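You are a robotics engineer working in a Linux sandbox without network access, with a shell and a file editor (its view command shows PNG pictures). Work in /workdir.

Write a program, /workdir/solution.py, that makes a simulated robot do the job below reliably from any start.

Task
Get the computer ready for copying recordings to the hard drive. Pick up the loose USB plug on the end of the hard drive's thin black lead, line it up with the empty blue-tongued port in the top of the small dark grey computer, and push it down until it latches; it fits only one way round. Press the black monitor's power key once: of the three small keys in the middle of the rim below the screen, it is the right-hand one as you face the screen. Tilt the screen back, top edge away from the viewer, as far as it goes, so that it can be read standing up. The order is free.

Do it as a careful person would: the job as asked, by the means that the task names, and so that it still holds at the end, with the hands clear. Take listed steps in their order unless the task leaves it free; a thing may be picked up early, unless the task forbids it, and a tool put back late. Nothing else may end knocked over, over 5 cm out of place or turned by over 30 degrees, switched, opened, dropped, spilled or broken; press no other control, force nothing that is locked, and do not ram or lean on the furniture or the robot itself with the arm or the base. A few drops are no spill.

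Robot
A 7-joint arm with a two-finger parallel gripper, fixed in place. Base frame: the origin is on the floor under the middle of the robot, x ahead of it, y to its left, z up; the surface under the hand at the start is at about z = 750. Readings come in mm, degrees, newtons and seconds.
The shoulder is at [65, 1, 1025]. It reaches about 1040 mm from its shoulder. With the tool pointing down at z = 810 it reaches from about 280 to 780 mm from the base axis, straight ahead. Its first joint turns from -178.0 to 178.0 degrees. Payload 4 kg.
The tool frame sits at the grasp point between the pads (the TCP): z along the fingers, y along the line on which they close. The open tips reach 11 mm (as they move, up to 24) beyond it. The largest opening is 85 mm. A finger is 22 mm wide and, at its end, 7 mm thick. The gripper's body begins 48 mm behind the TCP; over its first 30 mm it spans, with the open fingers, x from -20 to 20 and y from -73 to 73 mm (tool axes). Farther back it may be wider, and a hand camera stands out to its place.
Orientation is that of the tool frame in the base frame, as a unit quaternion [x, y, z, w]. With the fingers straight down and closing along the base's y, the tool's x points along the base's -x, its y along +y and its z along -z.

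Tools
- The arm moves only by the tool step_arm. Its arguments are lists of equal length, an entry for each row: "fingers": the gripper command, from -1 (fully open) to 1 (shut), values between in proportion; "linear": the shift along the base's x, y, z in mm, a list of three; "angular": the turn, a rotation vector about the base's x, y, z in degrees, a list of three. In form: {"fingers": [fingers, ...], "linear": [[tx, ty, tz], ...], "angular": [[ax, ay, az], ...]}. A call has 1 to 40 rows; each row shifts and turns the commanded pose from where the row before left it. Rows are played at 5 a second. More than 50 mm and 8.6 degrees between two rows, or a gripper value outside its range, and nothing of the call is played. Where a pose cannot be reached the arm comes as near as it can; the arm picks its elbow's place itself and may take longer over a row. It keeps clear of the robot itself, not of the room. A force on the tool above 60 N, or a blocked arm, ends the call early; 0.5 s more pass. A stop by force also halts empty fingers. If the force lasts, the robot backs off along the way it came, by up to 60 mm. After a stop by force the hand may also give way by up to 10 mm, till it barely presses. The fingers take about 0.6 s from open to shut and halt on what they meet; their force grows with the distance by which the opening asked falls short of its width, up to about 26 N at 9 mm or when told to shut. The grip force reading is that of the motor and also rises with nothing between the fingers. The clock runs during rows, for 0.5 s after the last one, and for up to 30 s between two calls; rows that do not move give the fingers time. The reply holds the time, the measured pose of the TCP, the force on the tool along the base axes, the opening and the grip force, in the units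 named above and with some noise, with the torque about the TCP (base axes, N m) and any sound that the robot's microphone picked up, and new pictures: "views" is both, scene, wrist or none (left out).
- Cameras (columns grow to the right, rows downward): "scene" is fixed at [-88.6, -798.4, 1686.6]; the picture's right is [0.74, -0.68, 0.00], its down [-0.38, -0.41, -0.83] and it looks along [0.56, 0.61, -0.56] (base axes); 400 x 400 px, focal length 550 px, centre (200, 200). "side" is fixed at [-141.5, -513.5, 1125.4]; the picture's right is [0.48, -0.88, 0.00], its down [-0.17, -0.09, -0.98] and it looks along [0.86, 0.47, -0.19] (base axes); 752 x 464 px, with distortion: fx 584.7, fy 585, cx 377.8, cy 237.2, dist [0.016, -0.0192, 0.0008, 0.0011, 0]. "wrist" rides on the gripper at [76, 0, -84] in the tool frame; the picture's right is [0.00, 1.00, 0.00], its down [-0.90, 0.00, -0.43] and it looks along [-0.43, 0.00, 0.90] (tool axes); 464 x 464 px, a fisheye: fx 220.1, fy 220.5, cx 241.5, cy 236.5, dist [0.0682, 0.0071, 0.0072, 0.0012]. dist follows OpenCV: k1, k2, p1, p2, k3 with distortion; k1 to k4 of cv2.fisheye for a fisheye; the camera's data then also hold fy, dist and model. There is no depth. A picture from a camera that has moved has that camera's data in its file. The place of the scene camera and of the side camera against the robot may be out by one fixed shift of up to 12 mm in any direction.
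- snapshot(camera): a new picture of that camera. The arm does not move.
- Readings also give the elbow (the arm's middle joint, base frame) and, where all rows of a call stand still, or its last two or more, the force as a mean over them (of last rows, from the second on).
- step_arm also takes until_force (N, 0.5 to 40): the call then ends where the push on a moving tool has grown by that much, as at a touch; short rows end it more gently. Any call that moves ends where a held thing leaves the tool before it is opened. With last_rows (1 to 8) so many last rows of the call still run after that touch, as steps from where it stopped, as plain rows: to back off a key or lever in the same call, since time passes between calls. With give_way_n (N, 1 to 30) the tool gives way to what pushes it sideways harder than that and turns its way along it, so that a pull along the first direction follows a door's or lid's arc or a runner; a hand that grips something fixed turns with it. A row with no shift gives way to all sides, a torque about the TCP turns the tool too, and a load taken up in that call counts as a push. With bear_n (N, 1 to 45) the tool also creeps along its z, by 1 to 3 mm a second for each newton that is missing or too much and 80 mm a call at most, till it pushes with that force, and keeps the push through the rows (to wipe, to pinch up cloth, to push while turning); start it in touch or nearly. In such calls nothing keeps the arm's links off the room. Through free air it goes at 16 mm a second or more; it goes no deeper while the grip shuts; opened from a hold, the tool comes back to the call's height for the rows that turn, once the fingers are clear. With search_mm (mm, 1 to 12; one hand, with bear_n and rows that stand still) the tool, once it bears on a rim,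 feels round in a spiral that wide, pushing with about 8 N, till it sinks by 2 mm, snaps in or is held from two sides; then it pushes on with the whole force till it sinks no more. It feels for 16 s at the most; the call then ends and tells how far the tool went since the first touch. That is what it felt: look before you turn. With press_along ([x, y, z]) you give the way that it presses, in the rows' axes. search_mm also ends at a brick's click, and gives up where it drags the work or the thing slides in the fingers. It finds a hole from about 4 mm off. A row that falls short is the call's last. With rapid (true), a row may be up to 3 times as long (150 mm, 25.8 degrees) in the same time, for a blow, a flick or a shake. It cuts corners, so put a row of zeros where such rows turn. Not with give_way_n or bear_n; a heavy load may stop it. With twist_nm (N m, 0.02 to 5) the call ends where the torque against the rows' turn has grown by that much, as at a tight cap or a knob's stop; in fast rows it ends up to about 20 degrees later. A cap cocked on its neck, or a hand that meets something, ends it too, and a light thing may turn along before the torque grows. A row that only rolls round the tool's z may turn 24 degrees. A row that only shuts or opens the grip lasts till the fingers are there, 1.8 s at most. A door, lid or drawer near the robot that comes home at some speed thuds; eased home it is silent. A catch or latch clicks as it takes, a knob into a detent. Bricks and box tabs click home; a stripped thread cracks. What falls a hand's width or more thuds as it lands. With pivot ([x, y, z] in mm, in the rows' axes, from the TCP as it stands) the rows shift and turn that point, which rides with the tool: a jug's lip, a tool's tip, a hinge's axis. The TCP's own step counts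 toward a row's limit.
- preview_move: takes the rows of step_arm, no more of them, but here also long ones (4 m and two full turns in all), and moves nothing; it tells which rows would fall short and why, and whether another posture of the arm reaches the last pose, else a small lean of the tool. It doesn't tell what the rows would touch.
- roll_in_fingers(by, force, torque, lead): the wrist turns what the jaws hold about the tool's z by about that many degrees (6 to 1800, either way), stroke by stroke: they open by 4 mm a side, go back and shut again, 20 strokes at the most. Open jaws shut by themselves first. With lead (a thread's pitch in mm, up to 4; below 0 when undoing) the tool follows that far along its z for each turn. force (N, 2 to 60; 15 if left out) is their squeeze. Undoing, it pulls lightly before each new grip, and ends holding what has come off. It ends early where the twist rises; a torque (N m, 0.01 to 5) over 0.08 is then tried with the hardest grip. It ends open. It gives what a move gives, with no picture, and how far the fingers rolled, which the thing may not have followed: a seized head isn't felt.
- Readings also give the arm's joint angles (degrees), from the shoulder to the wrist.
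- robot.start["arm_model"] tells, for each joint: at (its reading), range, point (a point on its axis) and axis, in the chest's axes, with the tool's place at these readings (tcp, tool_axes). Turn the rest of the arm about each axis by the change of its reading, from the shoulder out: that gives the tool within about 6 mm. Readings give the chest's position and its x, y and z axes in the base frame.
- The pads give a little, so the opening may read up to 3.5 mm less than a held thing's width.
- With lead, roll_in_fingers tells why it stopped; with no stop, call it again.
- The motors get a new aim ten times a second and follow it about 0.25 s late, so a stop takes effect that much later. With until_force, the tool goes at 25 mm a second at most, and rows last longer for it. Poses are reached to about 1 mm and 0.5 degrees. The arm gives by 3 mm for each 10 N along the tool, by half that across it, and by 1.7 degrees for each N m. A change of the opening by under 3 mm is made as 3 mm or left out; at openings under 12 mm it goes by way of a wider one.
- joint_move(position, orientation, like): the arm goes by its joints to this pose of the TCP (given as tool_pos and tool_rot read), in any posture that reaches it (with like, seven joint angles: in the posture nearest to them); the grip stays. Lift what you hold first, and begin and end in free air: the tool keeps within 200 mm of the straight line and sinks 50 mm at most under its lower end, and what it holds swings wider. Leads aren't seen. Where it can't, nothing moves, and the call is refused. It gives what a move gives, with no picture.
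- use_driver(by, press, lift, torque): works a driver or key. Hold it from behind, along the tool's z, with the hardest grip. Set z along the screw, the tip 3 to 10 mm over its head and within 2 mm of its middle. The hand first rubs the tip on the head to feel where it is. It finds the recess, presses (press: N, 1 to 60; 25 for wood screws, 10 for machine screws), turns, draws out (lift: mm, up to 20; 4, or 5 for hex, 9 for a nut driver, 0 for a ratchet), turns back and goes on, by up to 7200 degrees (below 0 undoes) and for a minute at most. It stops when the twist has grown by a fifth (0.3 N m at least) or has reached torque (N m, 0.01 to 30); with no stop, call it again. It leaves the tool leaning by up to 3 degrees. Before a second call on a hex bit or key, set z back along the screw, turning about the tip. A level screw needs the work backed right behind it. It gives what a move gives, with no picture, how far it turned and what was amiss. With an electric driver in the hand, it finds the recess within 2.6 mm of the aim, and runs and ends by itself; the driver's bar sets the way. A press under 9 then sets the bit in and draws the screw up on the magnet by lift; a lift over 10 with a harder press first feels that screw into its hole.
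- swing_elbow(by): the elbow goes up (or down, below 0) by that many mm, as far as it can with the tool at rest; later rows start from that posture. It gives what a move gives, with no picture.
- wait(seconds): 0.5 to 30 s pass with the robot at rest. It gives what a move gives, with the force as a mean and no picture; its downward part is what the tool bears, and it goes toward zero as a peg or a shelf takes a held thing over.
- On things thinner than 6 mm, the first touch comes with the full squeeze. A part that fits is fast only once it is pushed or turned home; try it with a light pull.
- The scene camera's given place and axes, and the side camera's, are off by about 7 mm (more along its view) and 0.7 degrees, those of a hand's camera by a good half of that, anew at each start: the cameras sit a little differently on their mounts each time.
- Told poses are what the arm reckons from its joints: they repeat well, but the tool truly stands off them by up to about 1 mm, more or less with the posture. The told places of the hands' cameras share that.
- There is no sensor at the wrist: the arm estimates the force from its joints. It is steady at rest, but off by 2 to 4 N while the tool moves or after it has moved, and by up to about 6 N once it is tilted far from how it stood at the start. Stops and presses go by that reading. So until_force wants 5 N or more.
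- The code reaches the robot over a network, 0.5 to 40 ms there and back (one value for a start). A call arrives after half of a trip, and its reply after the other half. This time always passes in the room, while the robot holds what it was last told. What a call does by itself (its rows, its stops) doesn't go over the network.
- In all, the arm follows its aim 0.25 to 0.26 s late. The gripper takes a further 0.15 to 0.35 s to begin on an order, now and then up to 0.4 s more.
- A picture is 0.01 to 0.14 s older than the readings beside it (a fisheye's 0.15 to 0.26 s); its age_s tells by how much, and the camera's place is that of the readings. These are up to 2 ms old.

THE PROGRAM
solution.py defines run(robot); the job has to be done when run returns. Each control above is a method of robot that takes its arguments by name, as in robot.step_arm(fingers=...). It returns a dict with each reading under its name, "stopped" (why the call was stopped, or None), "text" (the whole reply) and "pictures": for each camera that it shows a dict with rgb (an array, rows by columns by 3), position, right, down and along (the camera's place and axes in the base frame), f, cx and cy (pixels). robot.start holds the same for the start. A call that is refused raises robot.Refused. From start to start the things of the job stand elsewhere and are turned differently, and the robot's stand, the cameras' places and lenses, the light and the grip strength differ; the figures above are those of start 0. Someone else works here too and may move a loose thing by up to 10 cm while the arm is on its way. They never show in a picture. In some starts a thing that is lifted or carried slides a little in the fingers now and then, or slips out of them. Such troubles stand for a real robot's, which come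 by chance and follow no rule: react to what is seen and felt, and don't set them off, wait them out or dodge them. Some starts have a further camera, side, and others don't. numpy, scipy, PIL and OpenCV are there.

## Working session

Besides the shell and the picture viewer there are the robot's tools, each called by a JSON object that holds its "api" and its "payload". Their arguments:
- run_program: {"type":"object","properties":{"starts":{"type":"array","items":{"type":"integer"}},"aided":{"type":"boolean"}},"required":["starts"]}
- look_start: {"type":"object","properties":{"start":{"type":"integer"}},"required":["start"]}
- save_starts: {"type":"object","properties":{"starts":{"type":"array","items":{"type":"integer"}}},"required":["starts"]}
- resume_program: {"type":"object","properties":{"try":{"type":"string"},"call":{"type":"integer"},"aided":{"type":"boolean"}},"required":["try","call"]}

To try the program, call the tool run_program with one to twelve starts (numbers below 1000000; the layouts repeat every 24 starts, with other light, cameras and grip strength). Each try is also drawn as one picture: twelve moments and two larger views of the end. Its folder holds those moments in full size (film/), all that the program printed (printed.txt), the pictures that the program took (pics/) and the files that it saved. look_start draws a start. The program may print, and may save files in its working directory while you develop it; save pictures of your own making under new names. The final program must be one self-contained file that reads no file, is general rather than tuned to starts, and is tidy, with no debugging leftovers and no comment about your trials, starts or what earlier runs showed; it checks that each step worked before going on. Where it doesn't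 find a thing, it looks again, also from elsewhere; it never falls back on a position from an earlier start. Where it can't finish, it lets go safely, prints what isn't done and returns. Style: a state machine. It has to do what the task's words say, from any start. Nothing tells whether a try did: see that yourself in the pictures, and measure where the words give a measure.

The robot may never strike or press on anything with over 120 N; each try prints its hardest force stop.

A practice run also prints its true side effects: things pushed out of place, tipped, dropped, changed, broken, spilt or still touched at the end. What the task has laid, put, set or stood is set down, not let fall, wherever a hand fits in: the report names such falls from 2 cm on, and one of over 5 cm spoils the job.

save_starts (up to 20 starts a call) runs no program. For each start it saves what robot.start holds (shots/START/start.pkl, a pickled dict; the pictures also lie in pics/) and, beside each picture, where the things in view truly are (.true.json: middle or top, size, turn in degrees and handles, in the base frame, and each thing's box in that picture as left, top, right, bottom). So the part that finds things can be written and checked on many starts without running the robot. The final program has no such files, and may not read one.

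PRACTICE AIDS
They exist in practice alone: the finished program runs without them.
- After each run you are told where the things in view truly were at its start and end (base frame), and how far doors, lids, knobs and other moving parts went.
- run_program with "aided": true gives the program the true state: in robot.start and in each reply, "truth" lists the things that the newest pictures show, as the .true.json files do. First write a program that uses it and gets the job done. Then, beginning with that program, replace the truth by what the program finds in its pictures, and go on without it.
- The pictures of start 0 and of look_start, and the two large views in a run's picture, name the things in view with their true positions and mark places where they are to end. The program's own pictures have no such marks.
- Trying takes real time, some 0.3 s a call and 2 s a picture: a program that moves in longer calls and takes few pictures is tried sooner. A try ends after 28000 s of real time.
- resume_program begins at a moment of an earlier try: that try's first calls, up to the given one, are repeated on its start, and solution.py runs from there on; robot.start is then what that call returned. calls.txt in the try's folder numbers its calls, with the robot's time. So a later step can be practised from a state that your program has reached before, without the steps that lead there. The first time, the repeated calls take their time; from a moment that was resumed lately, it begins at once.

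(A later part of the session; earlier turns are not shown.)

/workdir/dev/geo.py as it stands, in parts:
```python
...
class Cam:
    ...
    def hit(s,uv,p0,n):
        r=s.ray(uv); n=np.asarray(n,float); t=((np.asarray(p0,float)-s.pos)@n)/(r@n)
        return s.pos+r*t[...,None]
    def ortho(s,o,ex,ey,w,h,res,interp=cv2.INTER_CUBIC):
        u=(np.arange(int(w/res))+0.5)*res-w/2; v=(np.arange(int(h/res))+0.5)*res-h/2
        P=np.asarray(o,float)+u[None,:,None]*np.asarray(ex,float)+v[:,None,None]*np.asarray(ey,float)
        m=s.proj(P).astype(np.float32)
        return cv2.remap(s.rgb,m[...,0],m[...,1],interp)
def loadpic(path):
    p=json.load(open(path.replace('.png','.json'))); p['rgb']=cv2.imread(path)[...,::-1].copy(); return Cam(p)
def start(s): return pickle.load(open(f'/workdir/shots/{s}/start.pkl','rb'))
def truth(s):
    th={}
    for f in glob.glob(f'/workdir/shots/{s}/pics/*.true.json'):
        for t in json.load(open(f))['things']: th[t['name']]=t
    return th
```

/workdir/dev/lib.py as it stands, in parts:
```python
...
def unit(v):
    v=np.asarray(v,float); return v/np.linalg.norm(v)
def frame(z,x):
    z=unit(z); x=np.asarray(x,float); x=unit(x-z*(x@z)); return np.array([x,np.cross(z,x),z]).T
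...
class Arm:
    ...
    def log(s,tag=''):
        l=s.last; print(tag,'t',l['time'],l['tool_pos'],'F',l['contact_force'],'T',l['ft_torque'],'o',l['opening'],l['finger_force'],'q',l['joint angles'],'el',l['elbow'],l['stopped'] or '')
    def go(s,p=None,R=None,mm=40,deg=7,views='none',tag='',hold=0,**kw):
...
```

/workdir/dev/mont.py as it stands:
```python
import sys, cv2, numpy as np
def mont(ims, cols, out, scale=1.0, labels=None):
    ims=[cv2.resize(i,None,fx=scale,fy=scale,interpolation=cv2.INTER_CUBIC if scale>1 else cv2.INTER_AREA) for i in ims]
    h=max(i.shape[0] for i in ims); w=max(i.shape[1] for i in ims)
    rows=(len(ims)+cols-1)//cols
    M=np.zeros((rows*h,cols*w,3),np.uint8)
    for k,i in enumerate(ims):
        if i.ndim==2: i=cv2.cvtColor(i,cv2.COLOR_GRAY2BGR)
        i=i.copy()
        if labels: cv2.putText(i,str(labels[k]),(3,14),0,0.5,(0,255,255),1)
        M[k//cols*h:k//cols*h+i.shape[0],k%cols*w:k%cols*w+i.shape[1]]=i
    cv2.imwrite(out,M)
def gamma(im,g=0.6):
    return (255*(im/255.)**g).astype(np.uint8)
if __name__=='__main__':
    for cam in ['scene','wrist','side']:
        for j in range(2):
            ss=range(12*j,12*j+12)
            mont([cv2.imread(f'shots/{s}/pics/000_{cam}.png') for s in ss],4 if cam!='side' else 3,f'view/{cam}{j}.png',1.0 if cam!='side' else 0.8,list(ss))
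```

{"api": "run_program", "payload": {"starts": [0], "aided": true}}

```text
start 0: the program ran to its end; ended at 26 s after 14 calls; force stops 0; side effects: none; picture: runs/003_start0/film.png
truly, at the start (base frame, mm): hard drive plug middle [442.0, -159.0, 757.0], turned 33.0 degrees; small computer middle [878.0, 175.0, 815.0], turned 172.0 degrees; monitor power key middle [621.0, -348.0, 820.0], slid to -0.0 (shut 0.0, open 1.0); monitor screen middle [636.0, -334.0, 962.0], turned to 0.0 degrees (shut -15.0, open 4.0)
truly, at the end (base frame, mm): hard drive plug middle [442.0, -159.0, 757.0], turned 33.0 degrees; small computer middle [878.0, 175.0, 815.0], turned 172.0 degrees; monitor power key middle [621.0, -348.0, 820.0], slid to -0.0 (shut 0.0, open 1.0); monitor screen middle [636.0, -334.0, 962.0], turned to 0.0 degrees (shut -15.0, open 4.0); computer power button middle [846.0, 250.0, 881.0], slid to -0.0 (shut 0.0, open 2.0); video plug middle [799.0, 125.0, 895.0], turned 172.0 degrees; capo lever middle [739.0, 265.0, 755.0], turned to 0.0 degrees (shut 0.0, open -24.0); ukulele capo middle [732.0, 292.0, 755.0], turned -90.0 degrees; stubby screwdriver middle [925.0, 370.0, 766.0], turned -65.0 degrees; wax tin lid middle [785.0, 435.0, 768.0], turned -90.0 degrees; computer cord middle [913.0, -10.0, 796.0]; wax tin middle [785.0, 435.0, 760.0], turned -90.0 degrees; computer plug middle [1018.0, -60.0, 880.0], turned -90.0 degrees; external hard drive middle [690.0, -25.0, 758.0], turned -90.0 degrees; monitor video lead middle [732.0, -83.0, 787.0]; spruce ukulele e string tuning peg middle [548.0, 339.0, 765.0], turned to 0.0 degrees (shut 0.0, open 360.0)
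truly, parts that move: monitor power key slides from 0 (shut) to 1 (open) mm: -0 at the start, -0 to -0 on the way, -0 at the end; monitor screen turns from -15 (shut) to 4 (open) degrees: 0 at the start, 0 to 0 on the way, 0 at the end; pliers handle turns from 0 (shut) to 62 (open) degrees: -0 at the start, -0 to -0 on the way, -0 at the end; tuner display turns from -150 (shut) to 150 (open) degrees: -0 at the start, -0 to -0 on the way, -0 at the end; tuner power button slides from 0 (shut) to 1 (open) mm: -0 at the start, -0 to -0 on the way, -0 at the end; mahogany ukulele c string tuning peg turns from 0 (shut) to 360 (open) degrees: -0 at the start, -0 to -0 on the way, -0 at the end; mahogany ukulele g string tuning peg turns from 0 (shut) to 360 (open) degrees: -0 at the start, -0 to -0 on the way, -0 at the end; monitor dimmer key slides from 0 (shut) to 1 (open) mm: -0 at the start, -0 to -0 on the way, -0 at the end
172.0, 'tilt': 0, 'foot_top_z': [750.0, 880.0]}, {'name': 'monitor power key', 'centre': [621.0, -348.0, 820.0], 'moves': 'slides', 'axis': [0.86, 0.51, 0.0], 'now': -0.0, 'shut_open': [0.0, 1.0]}, {'name': 'monitor screen', 'centre': [636.0, -334.0, 962.0], 'moves': 'turns', 'axis': [0.51, -0.86, 0.0], 'pivot': [660.0, -320.0, 920.0], 'now': 0.0, 'shut_open': [-15.0, 4.0]}, {'name': 'computer power button', 'centre': [846.0, 250.0, 881.0], 'moves': 'slides', 'axis': [0.0, 0.0, -1.0], 'now': -0.0, 'shut_open': [0.0, 2.0]}, {'name': 'video plug', 'centre': [799.0, 125.0, 895.0], 'size': [10.0, 21.0, 47.0], 'yaw': 172.0, 'tilt': 0, 'foot_top_z': [871.0, 918.0]}, {'name': 'capo lever', 'centre': [739.0, 265.0, 755.0], 'moves': 'turns', 'axis': [0.0, 0.0, -1.0], 'pivot': [748.0, 269.0, 755.0], 'now': 0.0, 'shut_open': [0.0, -24.0]}, {'name': 'ukulele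 capo', 'centre': [732.0, 292.0, 755.0], 'size': [76.0, 67.0, 14.0], 'yaw': -90.0, 'tilt': 0, 'foot_top_z': [748.0, 762.0]}, {'name': 'stubby screwdriver', 'centre': [925.0, 370.0, 766.0], 'size': [95.0, 36.0, 33.0], 'yaw': -65.0, 'tilt': 0, 'foot_top_z': [750.0, 783.0], 'handles': [[914.0, 393.0, 766.0]]}, {'name': 'computer cord', 'centre': [913.0, -10.0, 796.0], 'corners': [[1007.0, -60.0, 844.0], [823.0, 72.0, 780.0], [823.0, 59.0, 778.0], [1007.0, -60.0, 850.0]], 'top_z': 850.0}, {'name': 'computer plug', 'centre': [1018.0, -60.0, 880.0], 'size': [36.0, 40.0, 43.0], 'yaw': -90.0, 'tilt': 90, 'foot_top_z': [860.0, 900.0]}, {'name': 'wax tin lid', 'centre': [785.0, 435.0, 768.0], 'size': [95.0, 95.0, 8.0], 'yaw': -90.0, 'tilt': 0, 'foot_top_z': [764.0, 772.0]}, {'name': 'wax tin', 'centre': [785.0, 435.0, 760.0], 'size': [91.0, 91.0, 20.0], 'yaw': -90.0, 'tilt': 0, 'foot_top_z': [750.0, 769.0]}, {'name': 'external hard drive', 'centre': [690.0, -25.0, 758.0], 'size': [80.0, 116.0, 16.0], 'yaw': -90.0, 'tilt': 0, 'foot_top_z': [750.0, 766.0]}, {'name': 'monitor video lead', 'centre': [732.0, -83.0, 787.0], 'corners': [[799.0, 125.0, 918.0], [772.0, 120.0, 941.0], [595.0, -158.0, 752.0], [692.0, -315.0, 802.0]], 'top_z': 943.0}, {'name': 'shelf light cord', 'centre': [925.0, 500.0, 1179.0], 'corners': [[1007.0, 500.0, 1147.0], [1007.0, 500.0, 1147.0], [840.0, 500.0, 1311.0], [840.0, 500.0, 1311.0]], 'top_z': 1311.0}]
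 t 26.2 [867.9, 225.8, 925.2] F [-0.8, -0.4, 1.0] T [0.23, 0.23, 0.12] o 85.2 0.0 q [173.9, -66.3, 117.6, 62.8, 94.6, 49.0, -67.8] el [442.0, -26.0, 1198.9] 
    err [-0.1  0.8  0.2] [-0.2 -0.1  0.1]
```

```bash
cd /workdir; ls runs/003_start0 runs/003_start0/pics runs/003_start0/film; cut -c1-330 runs/003_start0/printed.txt; cat runs/003_start0/calls.txt | cut -c1-200; python3 - <<'E'
import sys,glob; sys.path.insert(0,'/workdir/dev')
from mont import *
f=sorted(glob.glob('runs/003_start0/pics/*wrist.png'))[1:]
mont([gamma(cv2.imread(x),0.7) for x in f],4,'view/a.png',1,[x.split('/')[-1] for x in f])
E
```

```text
runs/003_start0:
calls.txt
film
film.png
pics
printed.txt
solution.py

runs/003_start0/film:
00_0s.png
01_0s.png
02_6s.png
03_6s.png
04_13s.png
05_13s.png
06_19s.png
07_19s.png
08_25s.png
09_25s.png
10_26s.png
11_26s.png

runs/003_start0/pics:
000_scene.json
000_scene.png
000_side.json
000_side.png
000_wrist.json
000_wrist.png
003_wrist.json
003_wrist.png
004_wrist.json
004_wrist.png
006_side.json
006_side.png
008_wrist.json
008_wrist.png
009_wrist.json
009_wrist.png
012_wrist.json
012_wrist.png
014_wrist.json
014_wrist.png
015_wrist.json
015_wrist.png
017_wrist.json
017_wrist.png
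018_side.json
018_side.png
dict_keys(['hard drive plug', 'small computer', 'monitor power key', 'monitor screen'])
 t 1.2 [379.4, 0.4, 1200.4] F [1.8, -1.1, -0.8] T [0.21, 0.26, -0.01] o 85.2 0.1 q [110.0, -25.4, 71.7, 78.2, 25.4, 108.4, 148.3] el [129.1, -161.3, 1407.1] 
    err [-0.6  0.4  0.4] [ 0.1 -0.1 -0.1]
 t 3.1 [379.9, -59.5, 949.1] F [0.9, -0.4, 0.5] T [0.12, 0.11, 0.26] o 85.2 0.1 q [107.4, -41.2, 84.7, 117.2, 43.0, 73.3, 140.3] el [152.1, -255.9, 1346.2] 
    err [-0.1  0.5 -0.9] [ 0.1  0.3 -0.1]
 t 4.9 [432.2, -159.9, 867.1] F [0.9, 1.4, -0.6] T [-0.29, 0.19, -0.05] o 85.2 0.0 q [108.5, -54.3, 99.1, 111.3, 58.4, 70.8, 149.1] el [179.0, -316.1, 1276.0] 
    err [ 0.2 -0.9  0.1] [-0.3  0.   0.5]
time: 4.9
tool_pos: [432.2, -159.9, 867.1]
tool_rot: [-0.004, 1.0, -0.003, 0.0]
contact_force: [0.9, 1.4, -0.6]
mean force: [1.16, 0.81, -0.94]
ft_torque: [-0.29, 0.19, -0.05]
opening: 85.2
finger_force: 0.0
joint angles: [108.5, -54.3, 99.1, 111.3, 58.4, 70.8, 149.1]
elbow: [179.0, -316.1, 1276.0]
joints allow a turn about the tool's z of: [360.0, -40.0]
chest position: [0.1, 0.1, 1025.0]
chest axes: [[1.0, 0.0, 0.0], [0.0, 1.0, 0.0], [0.0, 0.0, 1.0]]
[{'name': 'hard drive plug', 'centre': [442.0, -159.0, 757.0], 'size': [15.0, 8.0, 46.0], 'yaw': 33.0, 'tilt': 90, 'foot_top_z': [750.0, 765.0]}, {'name': 'small computer', 'centre': [878.0, 175.0, 815.0], 'size': [170.0, 220.0, 130.0], 'yaw': 172.0, 'tilt': 0, 'foot_top_z': [750.0, 880.0]}, {'name': 'monitor power key', 'centre
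 t 6.2 [432.1, -157.9, 797.1] F [0.5, 0.8, 1.4] T [-0.26, 0.2, 0.07] o 85.2 0.0 q [111.4, -60.1, 106.9, 115.1, 67.4, 63.6, 143.3] el [205.1, -331.9, 1240.1] 
    err [0.1 1.1 0.1] [ 0.2 -0.1  0. ]
 t 7.8 [380.3, -60.7, 949.9] F [0.8, 0.6, -0.9] T [-0.06, 0.14, 0.0] o 85.2 0.0 q [106.7, -40.7, 84.6, 117.4, 42.9, 72.7, 141.0] el [147.9, -255.0, 1347.9] 
    err [ 0.3 -0.7 -0.1] [ 0.1 -0.2  0. ]
 t 10.5 [599.6, 175.1, 1050.0] F [-0.1, 1.1, -0.2] T [-0.03, 0.11, 0.09] o 85.2 0.1 q [157.2, -35.1, 105.8, 89.9, 57.4, 66.7, 119.1] el [284.0, -79.9, 1372.1] 
    err [-0.4  0.1  0. ] [-0.1  0.1 -0.2]
 t 13.2 [839.0, 174.8, 1000.1] F [-1.2, -1.4, 0.1] T [0.36, 0.2, 0.23] o 85.2 0.1 q [175.3, -64.3, 105.2, 43.5, 80.4, 74.1, 141.6] el [436.1, -18.0, 1213.0] 
    err [ 1.  -0.2  0.1] [0.  0.  0.3]
 t 15.4 [599.6, 175.0, 1049.9] F [0.0, -0.9, 0.0] T [0.28, 0.24, 0.18] o 85.2 0.0 q [151.5, -37.0, 94.7, 109.9, 87.6, 63.3, 90.0] el [283.9, -108.1, 1365.1] 
    err [-0.4  0.  -0.1] [-0.  -0.1 -0.3]
 t 18.9 [600.5, 175.1, 1050.0] F [-2.4, -0.5, 1.4] T [0.23, 0.12, 0.14] o 85.2 0.0 q [151.5, -34.5, 97.5, 109.7, 85.7, 59.5, 0.8] el [270.9, -100.0, 1374.8] 
    err [0.9 0.1 0.1] [0.1 0.2 0.4]
 t 22.4 [600.0, 175.4, 1050.1] F [0.9, -2.0, -0.6] T [0.4, 0.28, 0.36] o 85.2 0.1 q [153.1, -30.7, 102.6, 109.4, 82.8, 55.2, -86.7] el [253.1, -83.0, 1390.0] 
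    err [-0.5  0.3  0.1] [ 0.1  0.3 -0.3]
 t 24.9 [878.3, 204.3, 959.1] F [-1.5, 0.0, -0.5] T [0.2, -0.02, 0.21] o 85.2 0.0 q [172.2, -64.9, 115.1, 59.4, 90.4, 50.6, -60.7] el [436.9, -37.1, 1207.9] 
    err [ 0.3 -0.7 -0.9] [-0.2 -0.1  0.1]
[{'name': 'hard drive plug', 'centre': [442.0, -159.0, 757.0], 'size': [15.0, 8.0, 46.0], 'yaw': 33.0, 'tilt': 90, 'foot_top_z': [750.0, 765.0]}, {'name': 'small computer', 'centre': [878.0, 175.0, 815.0], 'size': [170.0, 220.0, 130.0], 'yaw': 172.0, 'tilt': 0, 'foot_top_z': [750.0, 880.0]}, {'name': 'monitor power key', 'centre
 t 26.2 [867.9, 225.8, 925.2] F [-0.8, -0.4, 1.0] T [0.23, 0.23, 0.12] o 85.2 0.0 q [173.9, -66.3, 117.6, 62.8, 94.6, 49.0, -67.8] el [442.0, -26.0, 1198.9] 
    err [-0.1  0.8  0.2] [-0.2 -0.1  0.1]
1 1.2 s step_arm
2 3.1 s step_arm
3 4.9 s step_arm
4 6.2 s step_arm
5 6.2 s snapshot
6 7.8 s step_arm
7 10.5 s step_arm
8 13.2 s step_arm
9 15.4 s step_arm
10 18.9 s step_arm
11 22.4 s step_arm
12 24.9 s step_arm
13 26.2 s step_arm
14 26.2 s snapshot
```

View /workdir/view/a.png

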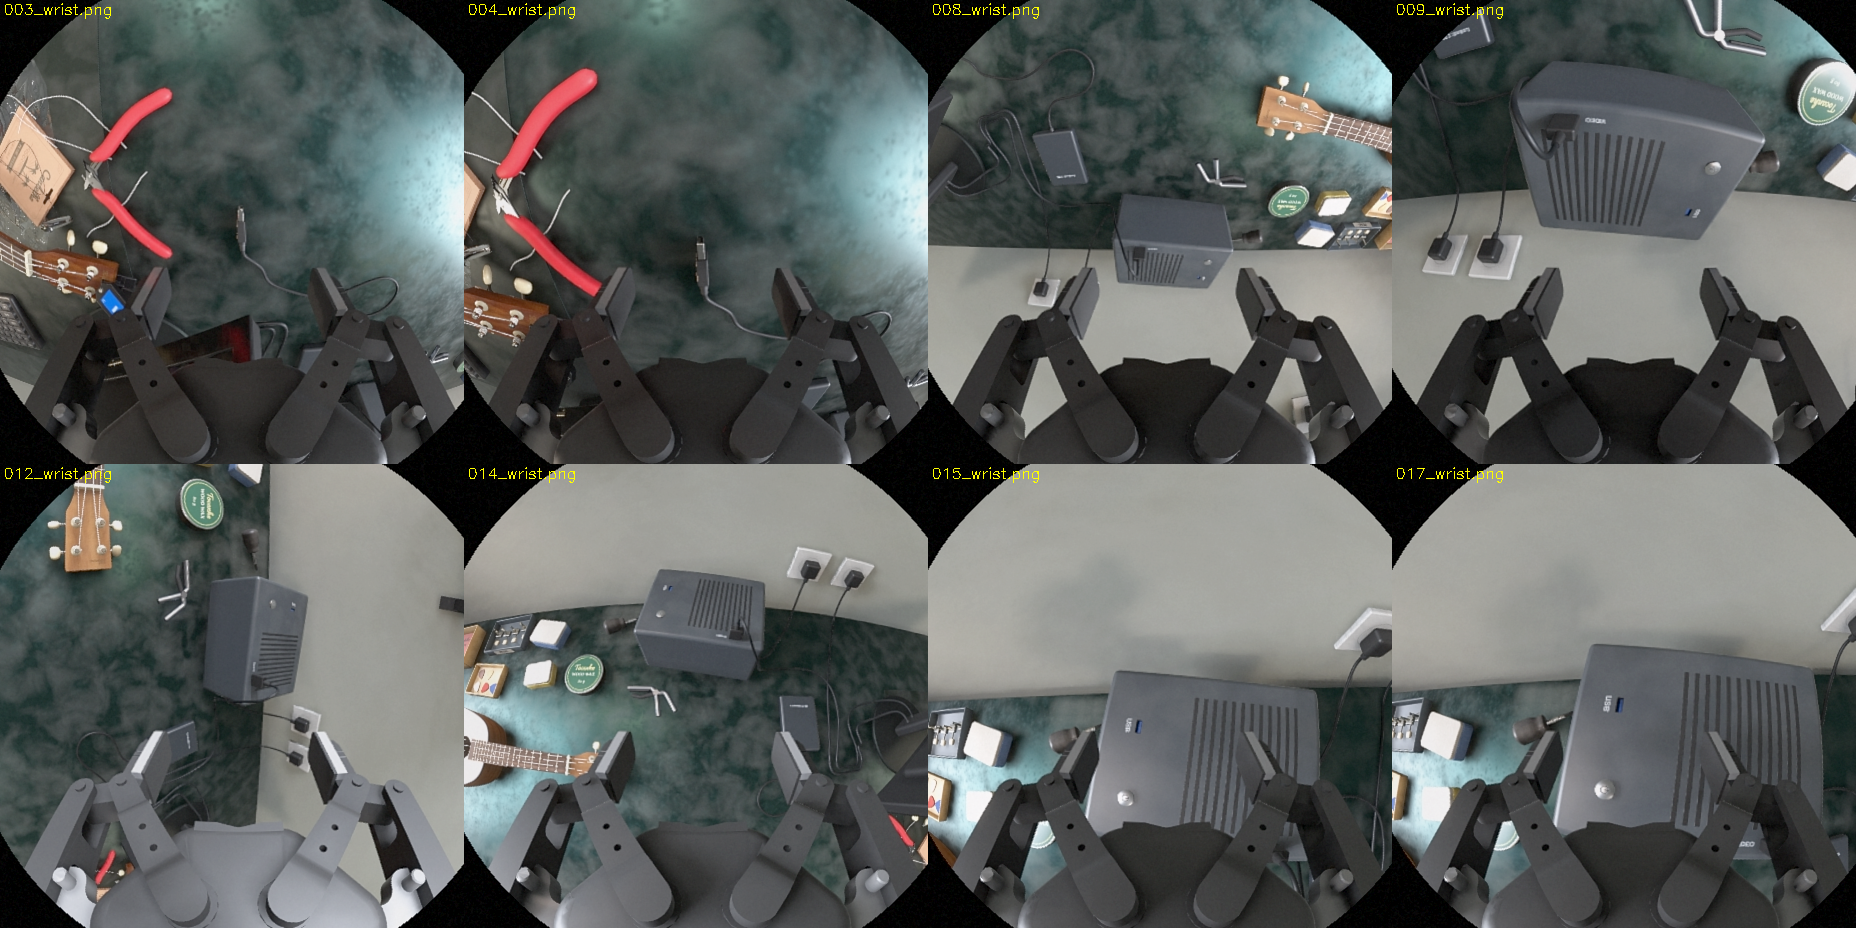

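```bash
cd /workdir; python3 - <<'E'
import sys,glob; sys.path.insert(0,'/workdir/dev')
from mont import *; from geo import *
R='runs/003_start0/pics/'
a=np.radians(172); ex=np.array([np.cos(a),np.sin(a),0]); ey=np.array([-np.sin(a),np.cos(a),0]); o=np.array([878,175,880.])
ims=[]
c=loadpic(R+'017_wrist.png'); ims.append(c.ortho(o,ex,-ey,250,250,0.5))
P=c.hit((228,241),o,[0,0,1]); print(P,(P-o)@ex,(P-o)@ey)
ims.append(c.ortho(P,ex,-ey,50,50,0.1))
c=loadpic(R+'009_wrist.png'); ims.append(c.ortho(o,ex,-ey,250,250,0.5))
c=loadpic(R+'004_wrist.png'); ims.append(c.ortho([442,-159,765],[0,-1,0],[-1,0,0],100,100,0.2))
c=loadpic(R+'003_wrist.png'); ims.append(c.ortho([442,-159,765],[0,-1,0],[-1,0,0],100,100,0.2))
c=loadpic(R+'006_side.png'); ims.append(c.ortho([442,-159,765],c.R[:,0],c.R[:,1],150,150,0.3))
mont([gamma(i[...,::-1],0.7) for i in ims],3,'view/a.png')
E
```

```text
[915.23854789 240.43277527 880.        ] -27.769662667682898 -69.97859218375048
```

View /workdir/view/a.png

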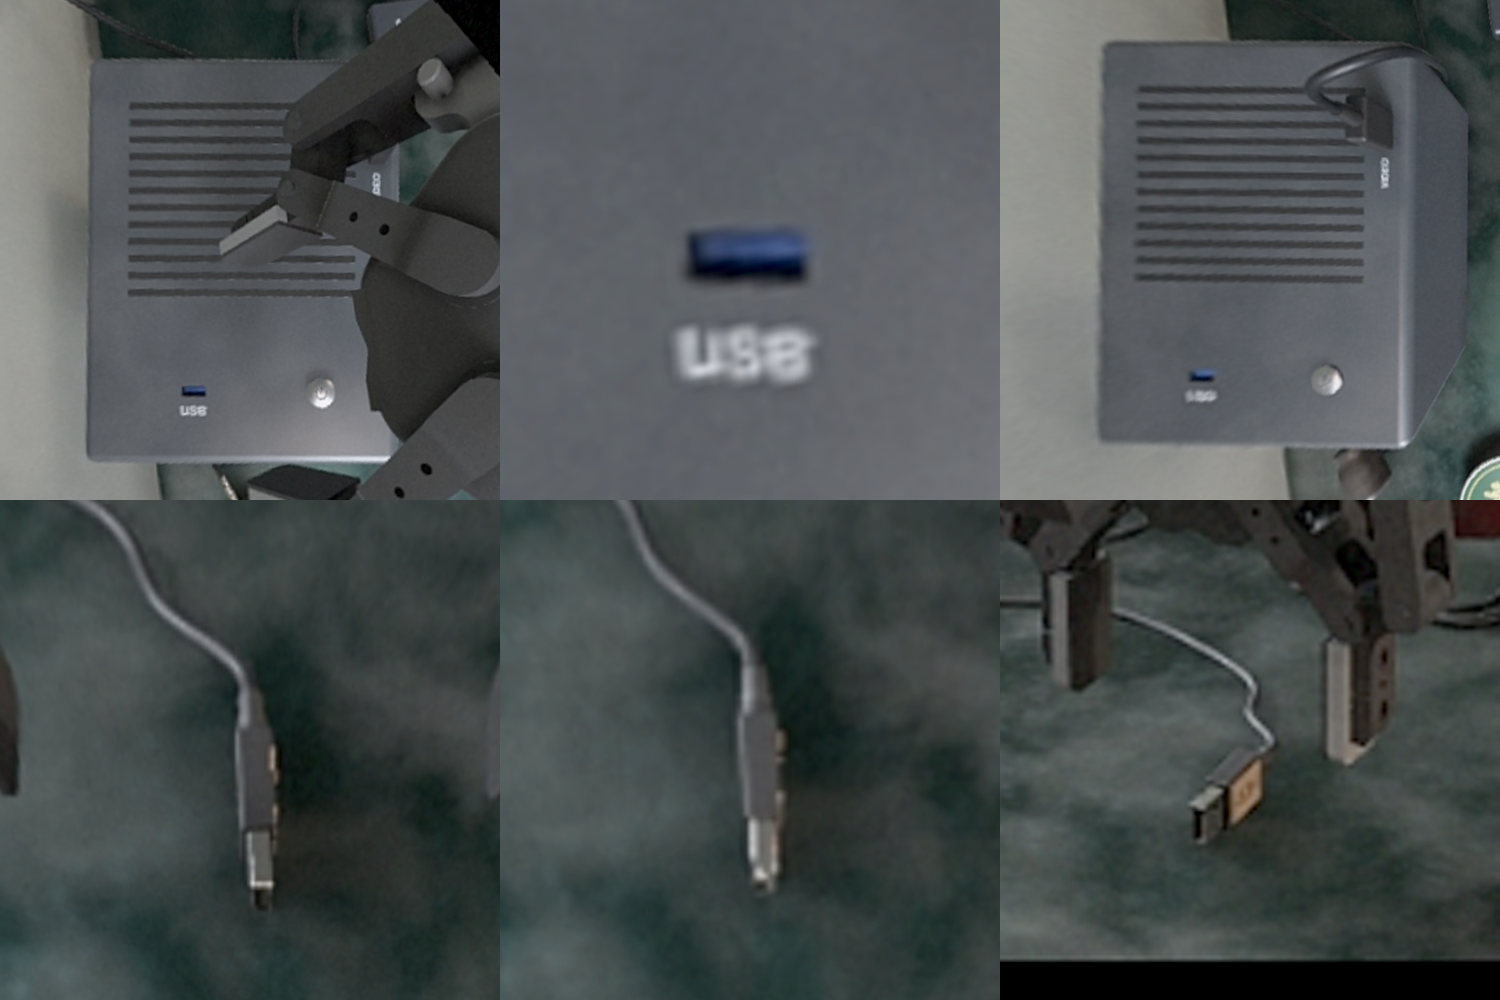

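```bash
cd /workdir
python3 - <<'E'
import sys; sys.path.insert(0,'/workdir/dev')
from geo import *
for s in range(24):
    d=start(s); T=truth(s); c=T['small computer']; a=np.radians(c['yaw']); ex=np.array([np.cos(a),np.sin(a),0]); ey=np.array([-np.sin(a),np.cos(a),0])
    P=np.array(c['centre'])+[0,0,65]-30*ex-70*ey
    sc=Cam(d['pictures']['scene']); m=sc.hit((200,200),[0,0,850],[0,0,1])
    out=[]
    for nm,h in (('-ex',-ex),('+ex',ex),('+ey',ey),('-ey',-ey)):
        out.append(nm+' '+'/'.join('%4.0f'%np.linalg.norm(P+[0,0,35]-310*(np.sin(b)*h-np.cos(b)*np.array([0,0,1]))-[60,0,1025]) for b in np.radians([30,45,60,75])))
    print(s,c['yaw'],P.round(),'|'.join(out),'scene',m[:2].round(),np.degrees(np.arctan2(m[1],m[0]-60)).round())
E
```

```text
0 172.0 [917. 240. 880.] -ex  768/ 704/ 655/ 628|+ex 1046/1100/1142/1171|+ey  976/1005/1029/1048|-ey  855/ 834/ 822/ 818 scene [755. 119.] 10.0
1 -179.0 [924. 195. 880.] -ex  751/ 681/ 626/ 596|+ex 1050/1106/1150/1181|+ey  943/ 961/ 977/ 991|-ey  882/ 875/ 873/ 876 scene [823.  -8.] -1.0
2 -98.0 [822. 171. 880.] -ex  757/ 741/ 732/ 732|+ex  863/ 889/ 912/ 930|+ey  658/ 591/ 540/ 513|-ey  941/ 995/1037/1067 scene [747.  67.] 6.0
3 -98.0 [816. 150. 880.] -ex  751/ 737/ 729/ 730|+ex  850/ 875/ 897/ 915|+ey  646/ 579/ 527/ 499|-ey  932/ 986/1029/1058 scene [732.  31.] 3.0
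4 166.0 [942. 203. 880.] -ex  786/ 725/ 678/ 653|+ex 1058/1110/1152/1180|+ey  998/1029/1055/1075|-ey  861/ 836/ 820/ 815 scene [684. 104.] 9.0
5 178.0 [883. 129. 880.] -ex  700/ 629/ 574/ 543|+ex  999/1055/1099/1129|+ey  890/ 908/ 924/ 938|-ey  834/ 828/ 827/ 831 scene [764.  33.] 3.0
6 -174.0 [924. 115. 880.] -ex  734/ 661/ 604/ 573|+ex 1038/1096/1140/1171|+ey  903/ 911/ 920/ 929|-ey  895/ 899/ 906/ 914 scene [607.  30.] 3.0
7 180.0 [880. 116. 880.] -ex  693/ 622/ 565/ 534|+ex  995/1051/1096/1126|+ey  878/ 893/ 907/ 920|-ey  836/ 834/ 835/ 841 scene [739. 115.] 10.0
8 -175.0 [917. 171. 880.] -ex  737/ 665/ 609/ 578|+ex 1040/1097/1142/1172|+ey  918/ 930/ 943/ 955|-ey  885/ 884/ 887/ 892 scene [780.  29.] 2.0
9 -82.0 [813. 146. 880.] -ex  790/ 794/ 800/ 809|+ex  806/ 815/ 826/ 838|+ey  632/ 559/ 501/ 469|-ey  935/ 992/1036/1066 scene [777.  39.] 3.0
10 179.0 [964. 158. 880.] -ex  783/ 712/ 658/ 627|+ex 1082/1139/1184/1214|+ey  973/ 989/1005/1019|-ey  915/ 909/ 907/ 910 scene [553.  37.] 4.0
11 -176.0 [913. 205. 880.] -ex  742/ 671/ 616/ 585|+ex 1043/1100/1144/1174|+ey  929/ 945/ 960/ 973|-ey  880/ 875/ 875/ 879 scene [780.  93.] 7.0
12 -123.0 [ 628. -416.  880.] -ex  746/ 757/ 768/ 781|+ex  729/ 733/ 740/ 750|+ey  571/ 497/ 438/ 406|-ey  873/ 929/ 973/1003 scene [ 605. -416.] -37.0
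13 -173.0 [944. 204. 880.] -ex  770/ 698/ 643/ 611|+ex 1074/1131/1176/1206|+ey  950/ 962/ 974/ 985|-ey  918/ 918/ 920/ 926 scene [773.  72.] 6.0
14 -177.0 [919. 131. 880.] -ex  733/ 661/ 604/ 573|+ex 1036/1093/1138/1168|+ey  912/ 924/ 936/ 948|-ey  882/ 882/ 885/ 891 scene [790.  -5.] -0.0
15 -100.0 [828. 117. 880.] -ex  759/ 745/ 738/ 739|+ex  854/ 879/ 901/ 918|+ey  652/ 584/ 532/ 503|-ey  939/ 993/1036/1066 scene [776.  37.] 3.0
16 -103.0 [835. 123. 880.] -ex  757/ 739/ 729/ 728|+ex  869/ 897/ 920/ 939|+ey  662/ 597/ 547/ 520|-ey  943/ 997/1039/1068 scene [771.  38.] 3.0
17 -74.0 [822. 104. 880.] -ex  822/ 837/ 852/ 865|+ex  779/ 777/ 779/ 785|+ey  636/ 564/ 507/ 476|-ey  937/ 993/1037/1067 scene [803. -12.] -1.0
18 -92.0 [741. 365. 880.] -ex  725/ 698/ 680/ 675|+ex  876/ 910/ 938/ 960|+ey  663/ 604/ 559/ 537|-ey  924/ 975/1015/1043 scene [635. 274.] 25.0
19 172.0 [956. 196. 880.] -ex  790/ 724/ 674/ 646|+ex 1076/1131/1174/1203|+ey  995/1021/1043/1060|-ey  890/ 873/ 863/ 861 scene [734. 156.] 13.0
20 -165.0 [927. 235. 880.] -ex  760/ 688/ 631/ 600|+ex 1065/1123/1168/1198|+ey  926/ 932/ 939/ 948|-ey  925/ 930/ 938/ 946 scene [690. 166.] 15.0
21 -95.0 [838. 194. 880.] -ex  782/ 767/ 759/ 760|+ex  879/ 904/ 926/ 943|+ey  676/ 609/ 557/ 529|-ey  963/1017/1060/1090 scene [830. -19.] -1.0
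22 -88.0 [704. 149. 880.] -ex  668/ 664/ 666/ 672|+ex  725/ 743/ 761/ 776|+ey  534/ 461/ 403/ 373|-ey  829/ 884/ 927/ 957 scene [753.  40.] 3.0
23 -141.0 [ 667. -495.  880.] -ex  783/ 777/ 775/ 780|+ex  844/ 862/ 880/ 895|+ey  652/ 581/ 525/ 495|-ey  949/1005/1048/1079 scene [ 624. -525.] -43.0
```

```bash
cd /workdir; cat > solution.py <<'E'
import sys, pickle; sys.path.insert(0,'/workdir/dev')
from lib import *
UP=np.array([0,0,1.])
def hd(a): return np.array([np.cos(np.radians(a)),np.sin(np.radians(a)),0])
def lean(az,t): return frame(hd(az)*np.sin(np.radians(t))-UP*np.cos(np.radians(t)),hd(az)+UP*np.tan(np.radians(min(t,80))))
def run(robot):
    a=Arm(robot)
    T={t['name']:t for t in robot.start['truth']}
    sc=robot.start['pictures']['scene']; m=sc['position']+sc['along']*(850-sc['position'][2])/sc['along'][2]
    S=np.array([60,0,0.]); A=np.degrees(np.arctan2(m[1],m[0]-60))
    pl=np.array(T['hard drive plug']['centre']); cc=T['small computer']; c=np.array(cc['centre'])
    mon=T['monitor screen']; r=unit(mon['axis']); n=np.cross(UP,r); key=np.array(mon['centre'])+21*r-6*n; key[2]=820
    na=np.degrees(np.arctan2(n[1],n[0]))
    ex=hd(cc['yaw']); ey=hd(cc['yaw']+90); port=c+65*UP-30*ex-70*ey
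    def mount():
        w=a.last['pictures']['wrist']; print('   mount',(a.R.T@(w['position']-a.p)).round(2),(a.R.T@w['along']).round(4),(a.R.T@w['right']).round(4),w['age_s'])
    p=a.p; p[2]=1240
    a.go(p,views='wrist',hold=2); mount()
    a.last=robot.joint_move(position=(S+380*hd(A-30)+1240*UP).tolist(),orientation=Rot.from_matrix(lean(A-30,25)).as_quat().tolist(),like=[A-30,0,0,80,0,75,0]); a.log('jm'); print(a.last['text'])
    a.go(views='wrist',hold=1); mount()
    a.go(S+480*hd(A)+1220*UP,lean(A,35),views='both',hold=2); mount()
    a.go(S+560*hd(A+15)+1150*UP,lean(A+15,45),views='wrist',hold=2); mount()
    pa=np.degrees(np.arctan2(port[1],port[0]-60))
    a.go(port-60*hd(pa)+130*UP,lean(pa,50),views='wrist',hold=2); mount()
    h=max([-ex,ey],key=lambda v:v@hd(pa)); ha=np.degrees(np.arctan2(h[1],h[0]))
    a.go(port-10*h+55*UP,lean(ha,60),views='wrist',hold=2); mount()
    a.go(port-100*hd(pa)+160*UP,lean(pa,50))
    da=na-31
    st=pl+150*hd(da+90)
    a.go(st+20*hd(da)+250*UP,lean(da,10),views='wrist',hold=2); mount()
    a.go(pl+70*hd(da+90)-30*hd(da)+130*UP,lean(da,0),views='wrist',hold=2); mount()
    a.go(pl+70*hd(da+90)-30*hd(da)+250*UP,lean(da,0))
    a.grip=1
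    a.go(key-220*n+200*UP,lean(na,55),views='wrist',hold=2); mount()
    a.go(key-130*n+70*UP,lean(na,60),views='wrist',hold=2); mount()
    a.go(key-65*n+35*UP,lean(na,60),views='wrist',hold=2); mount()
    a.go(key-150*n+300*UP,lean(na,70),views='both',hold=2); mount()
E
```

```text
(no output)
```

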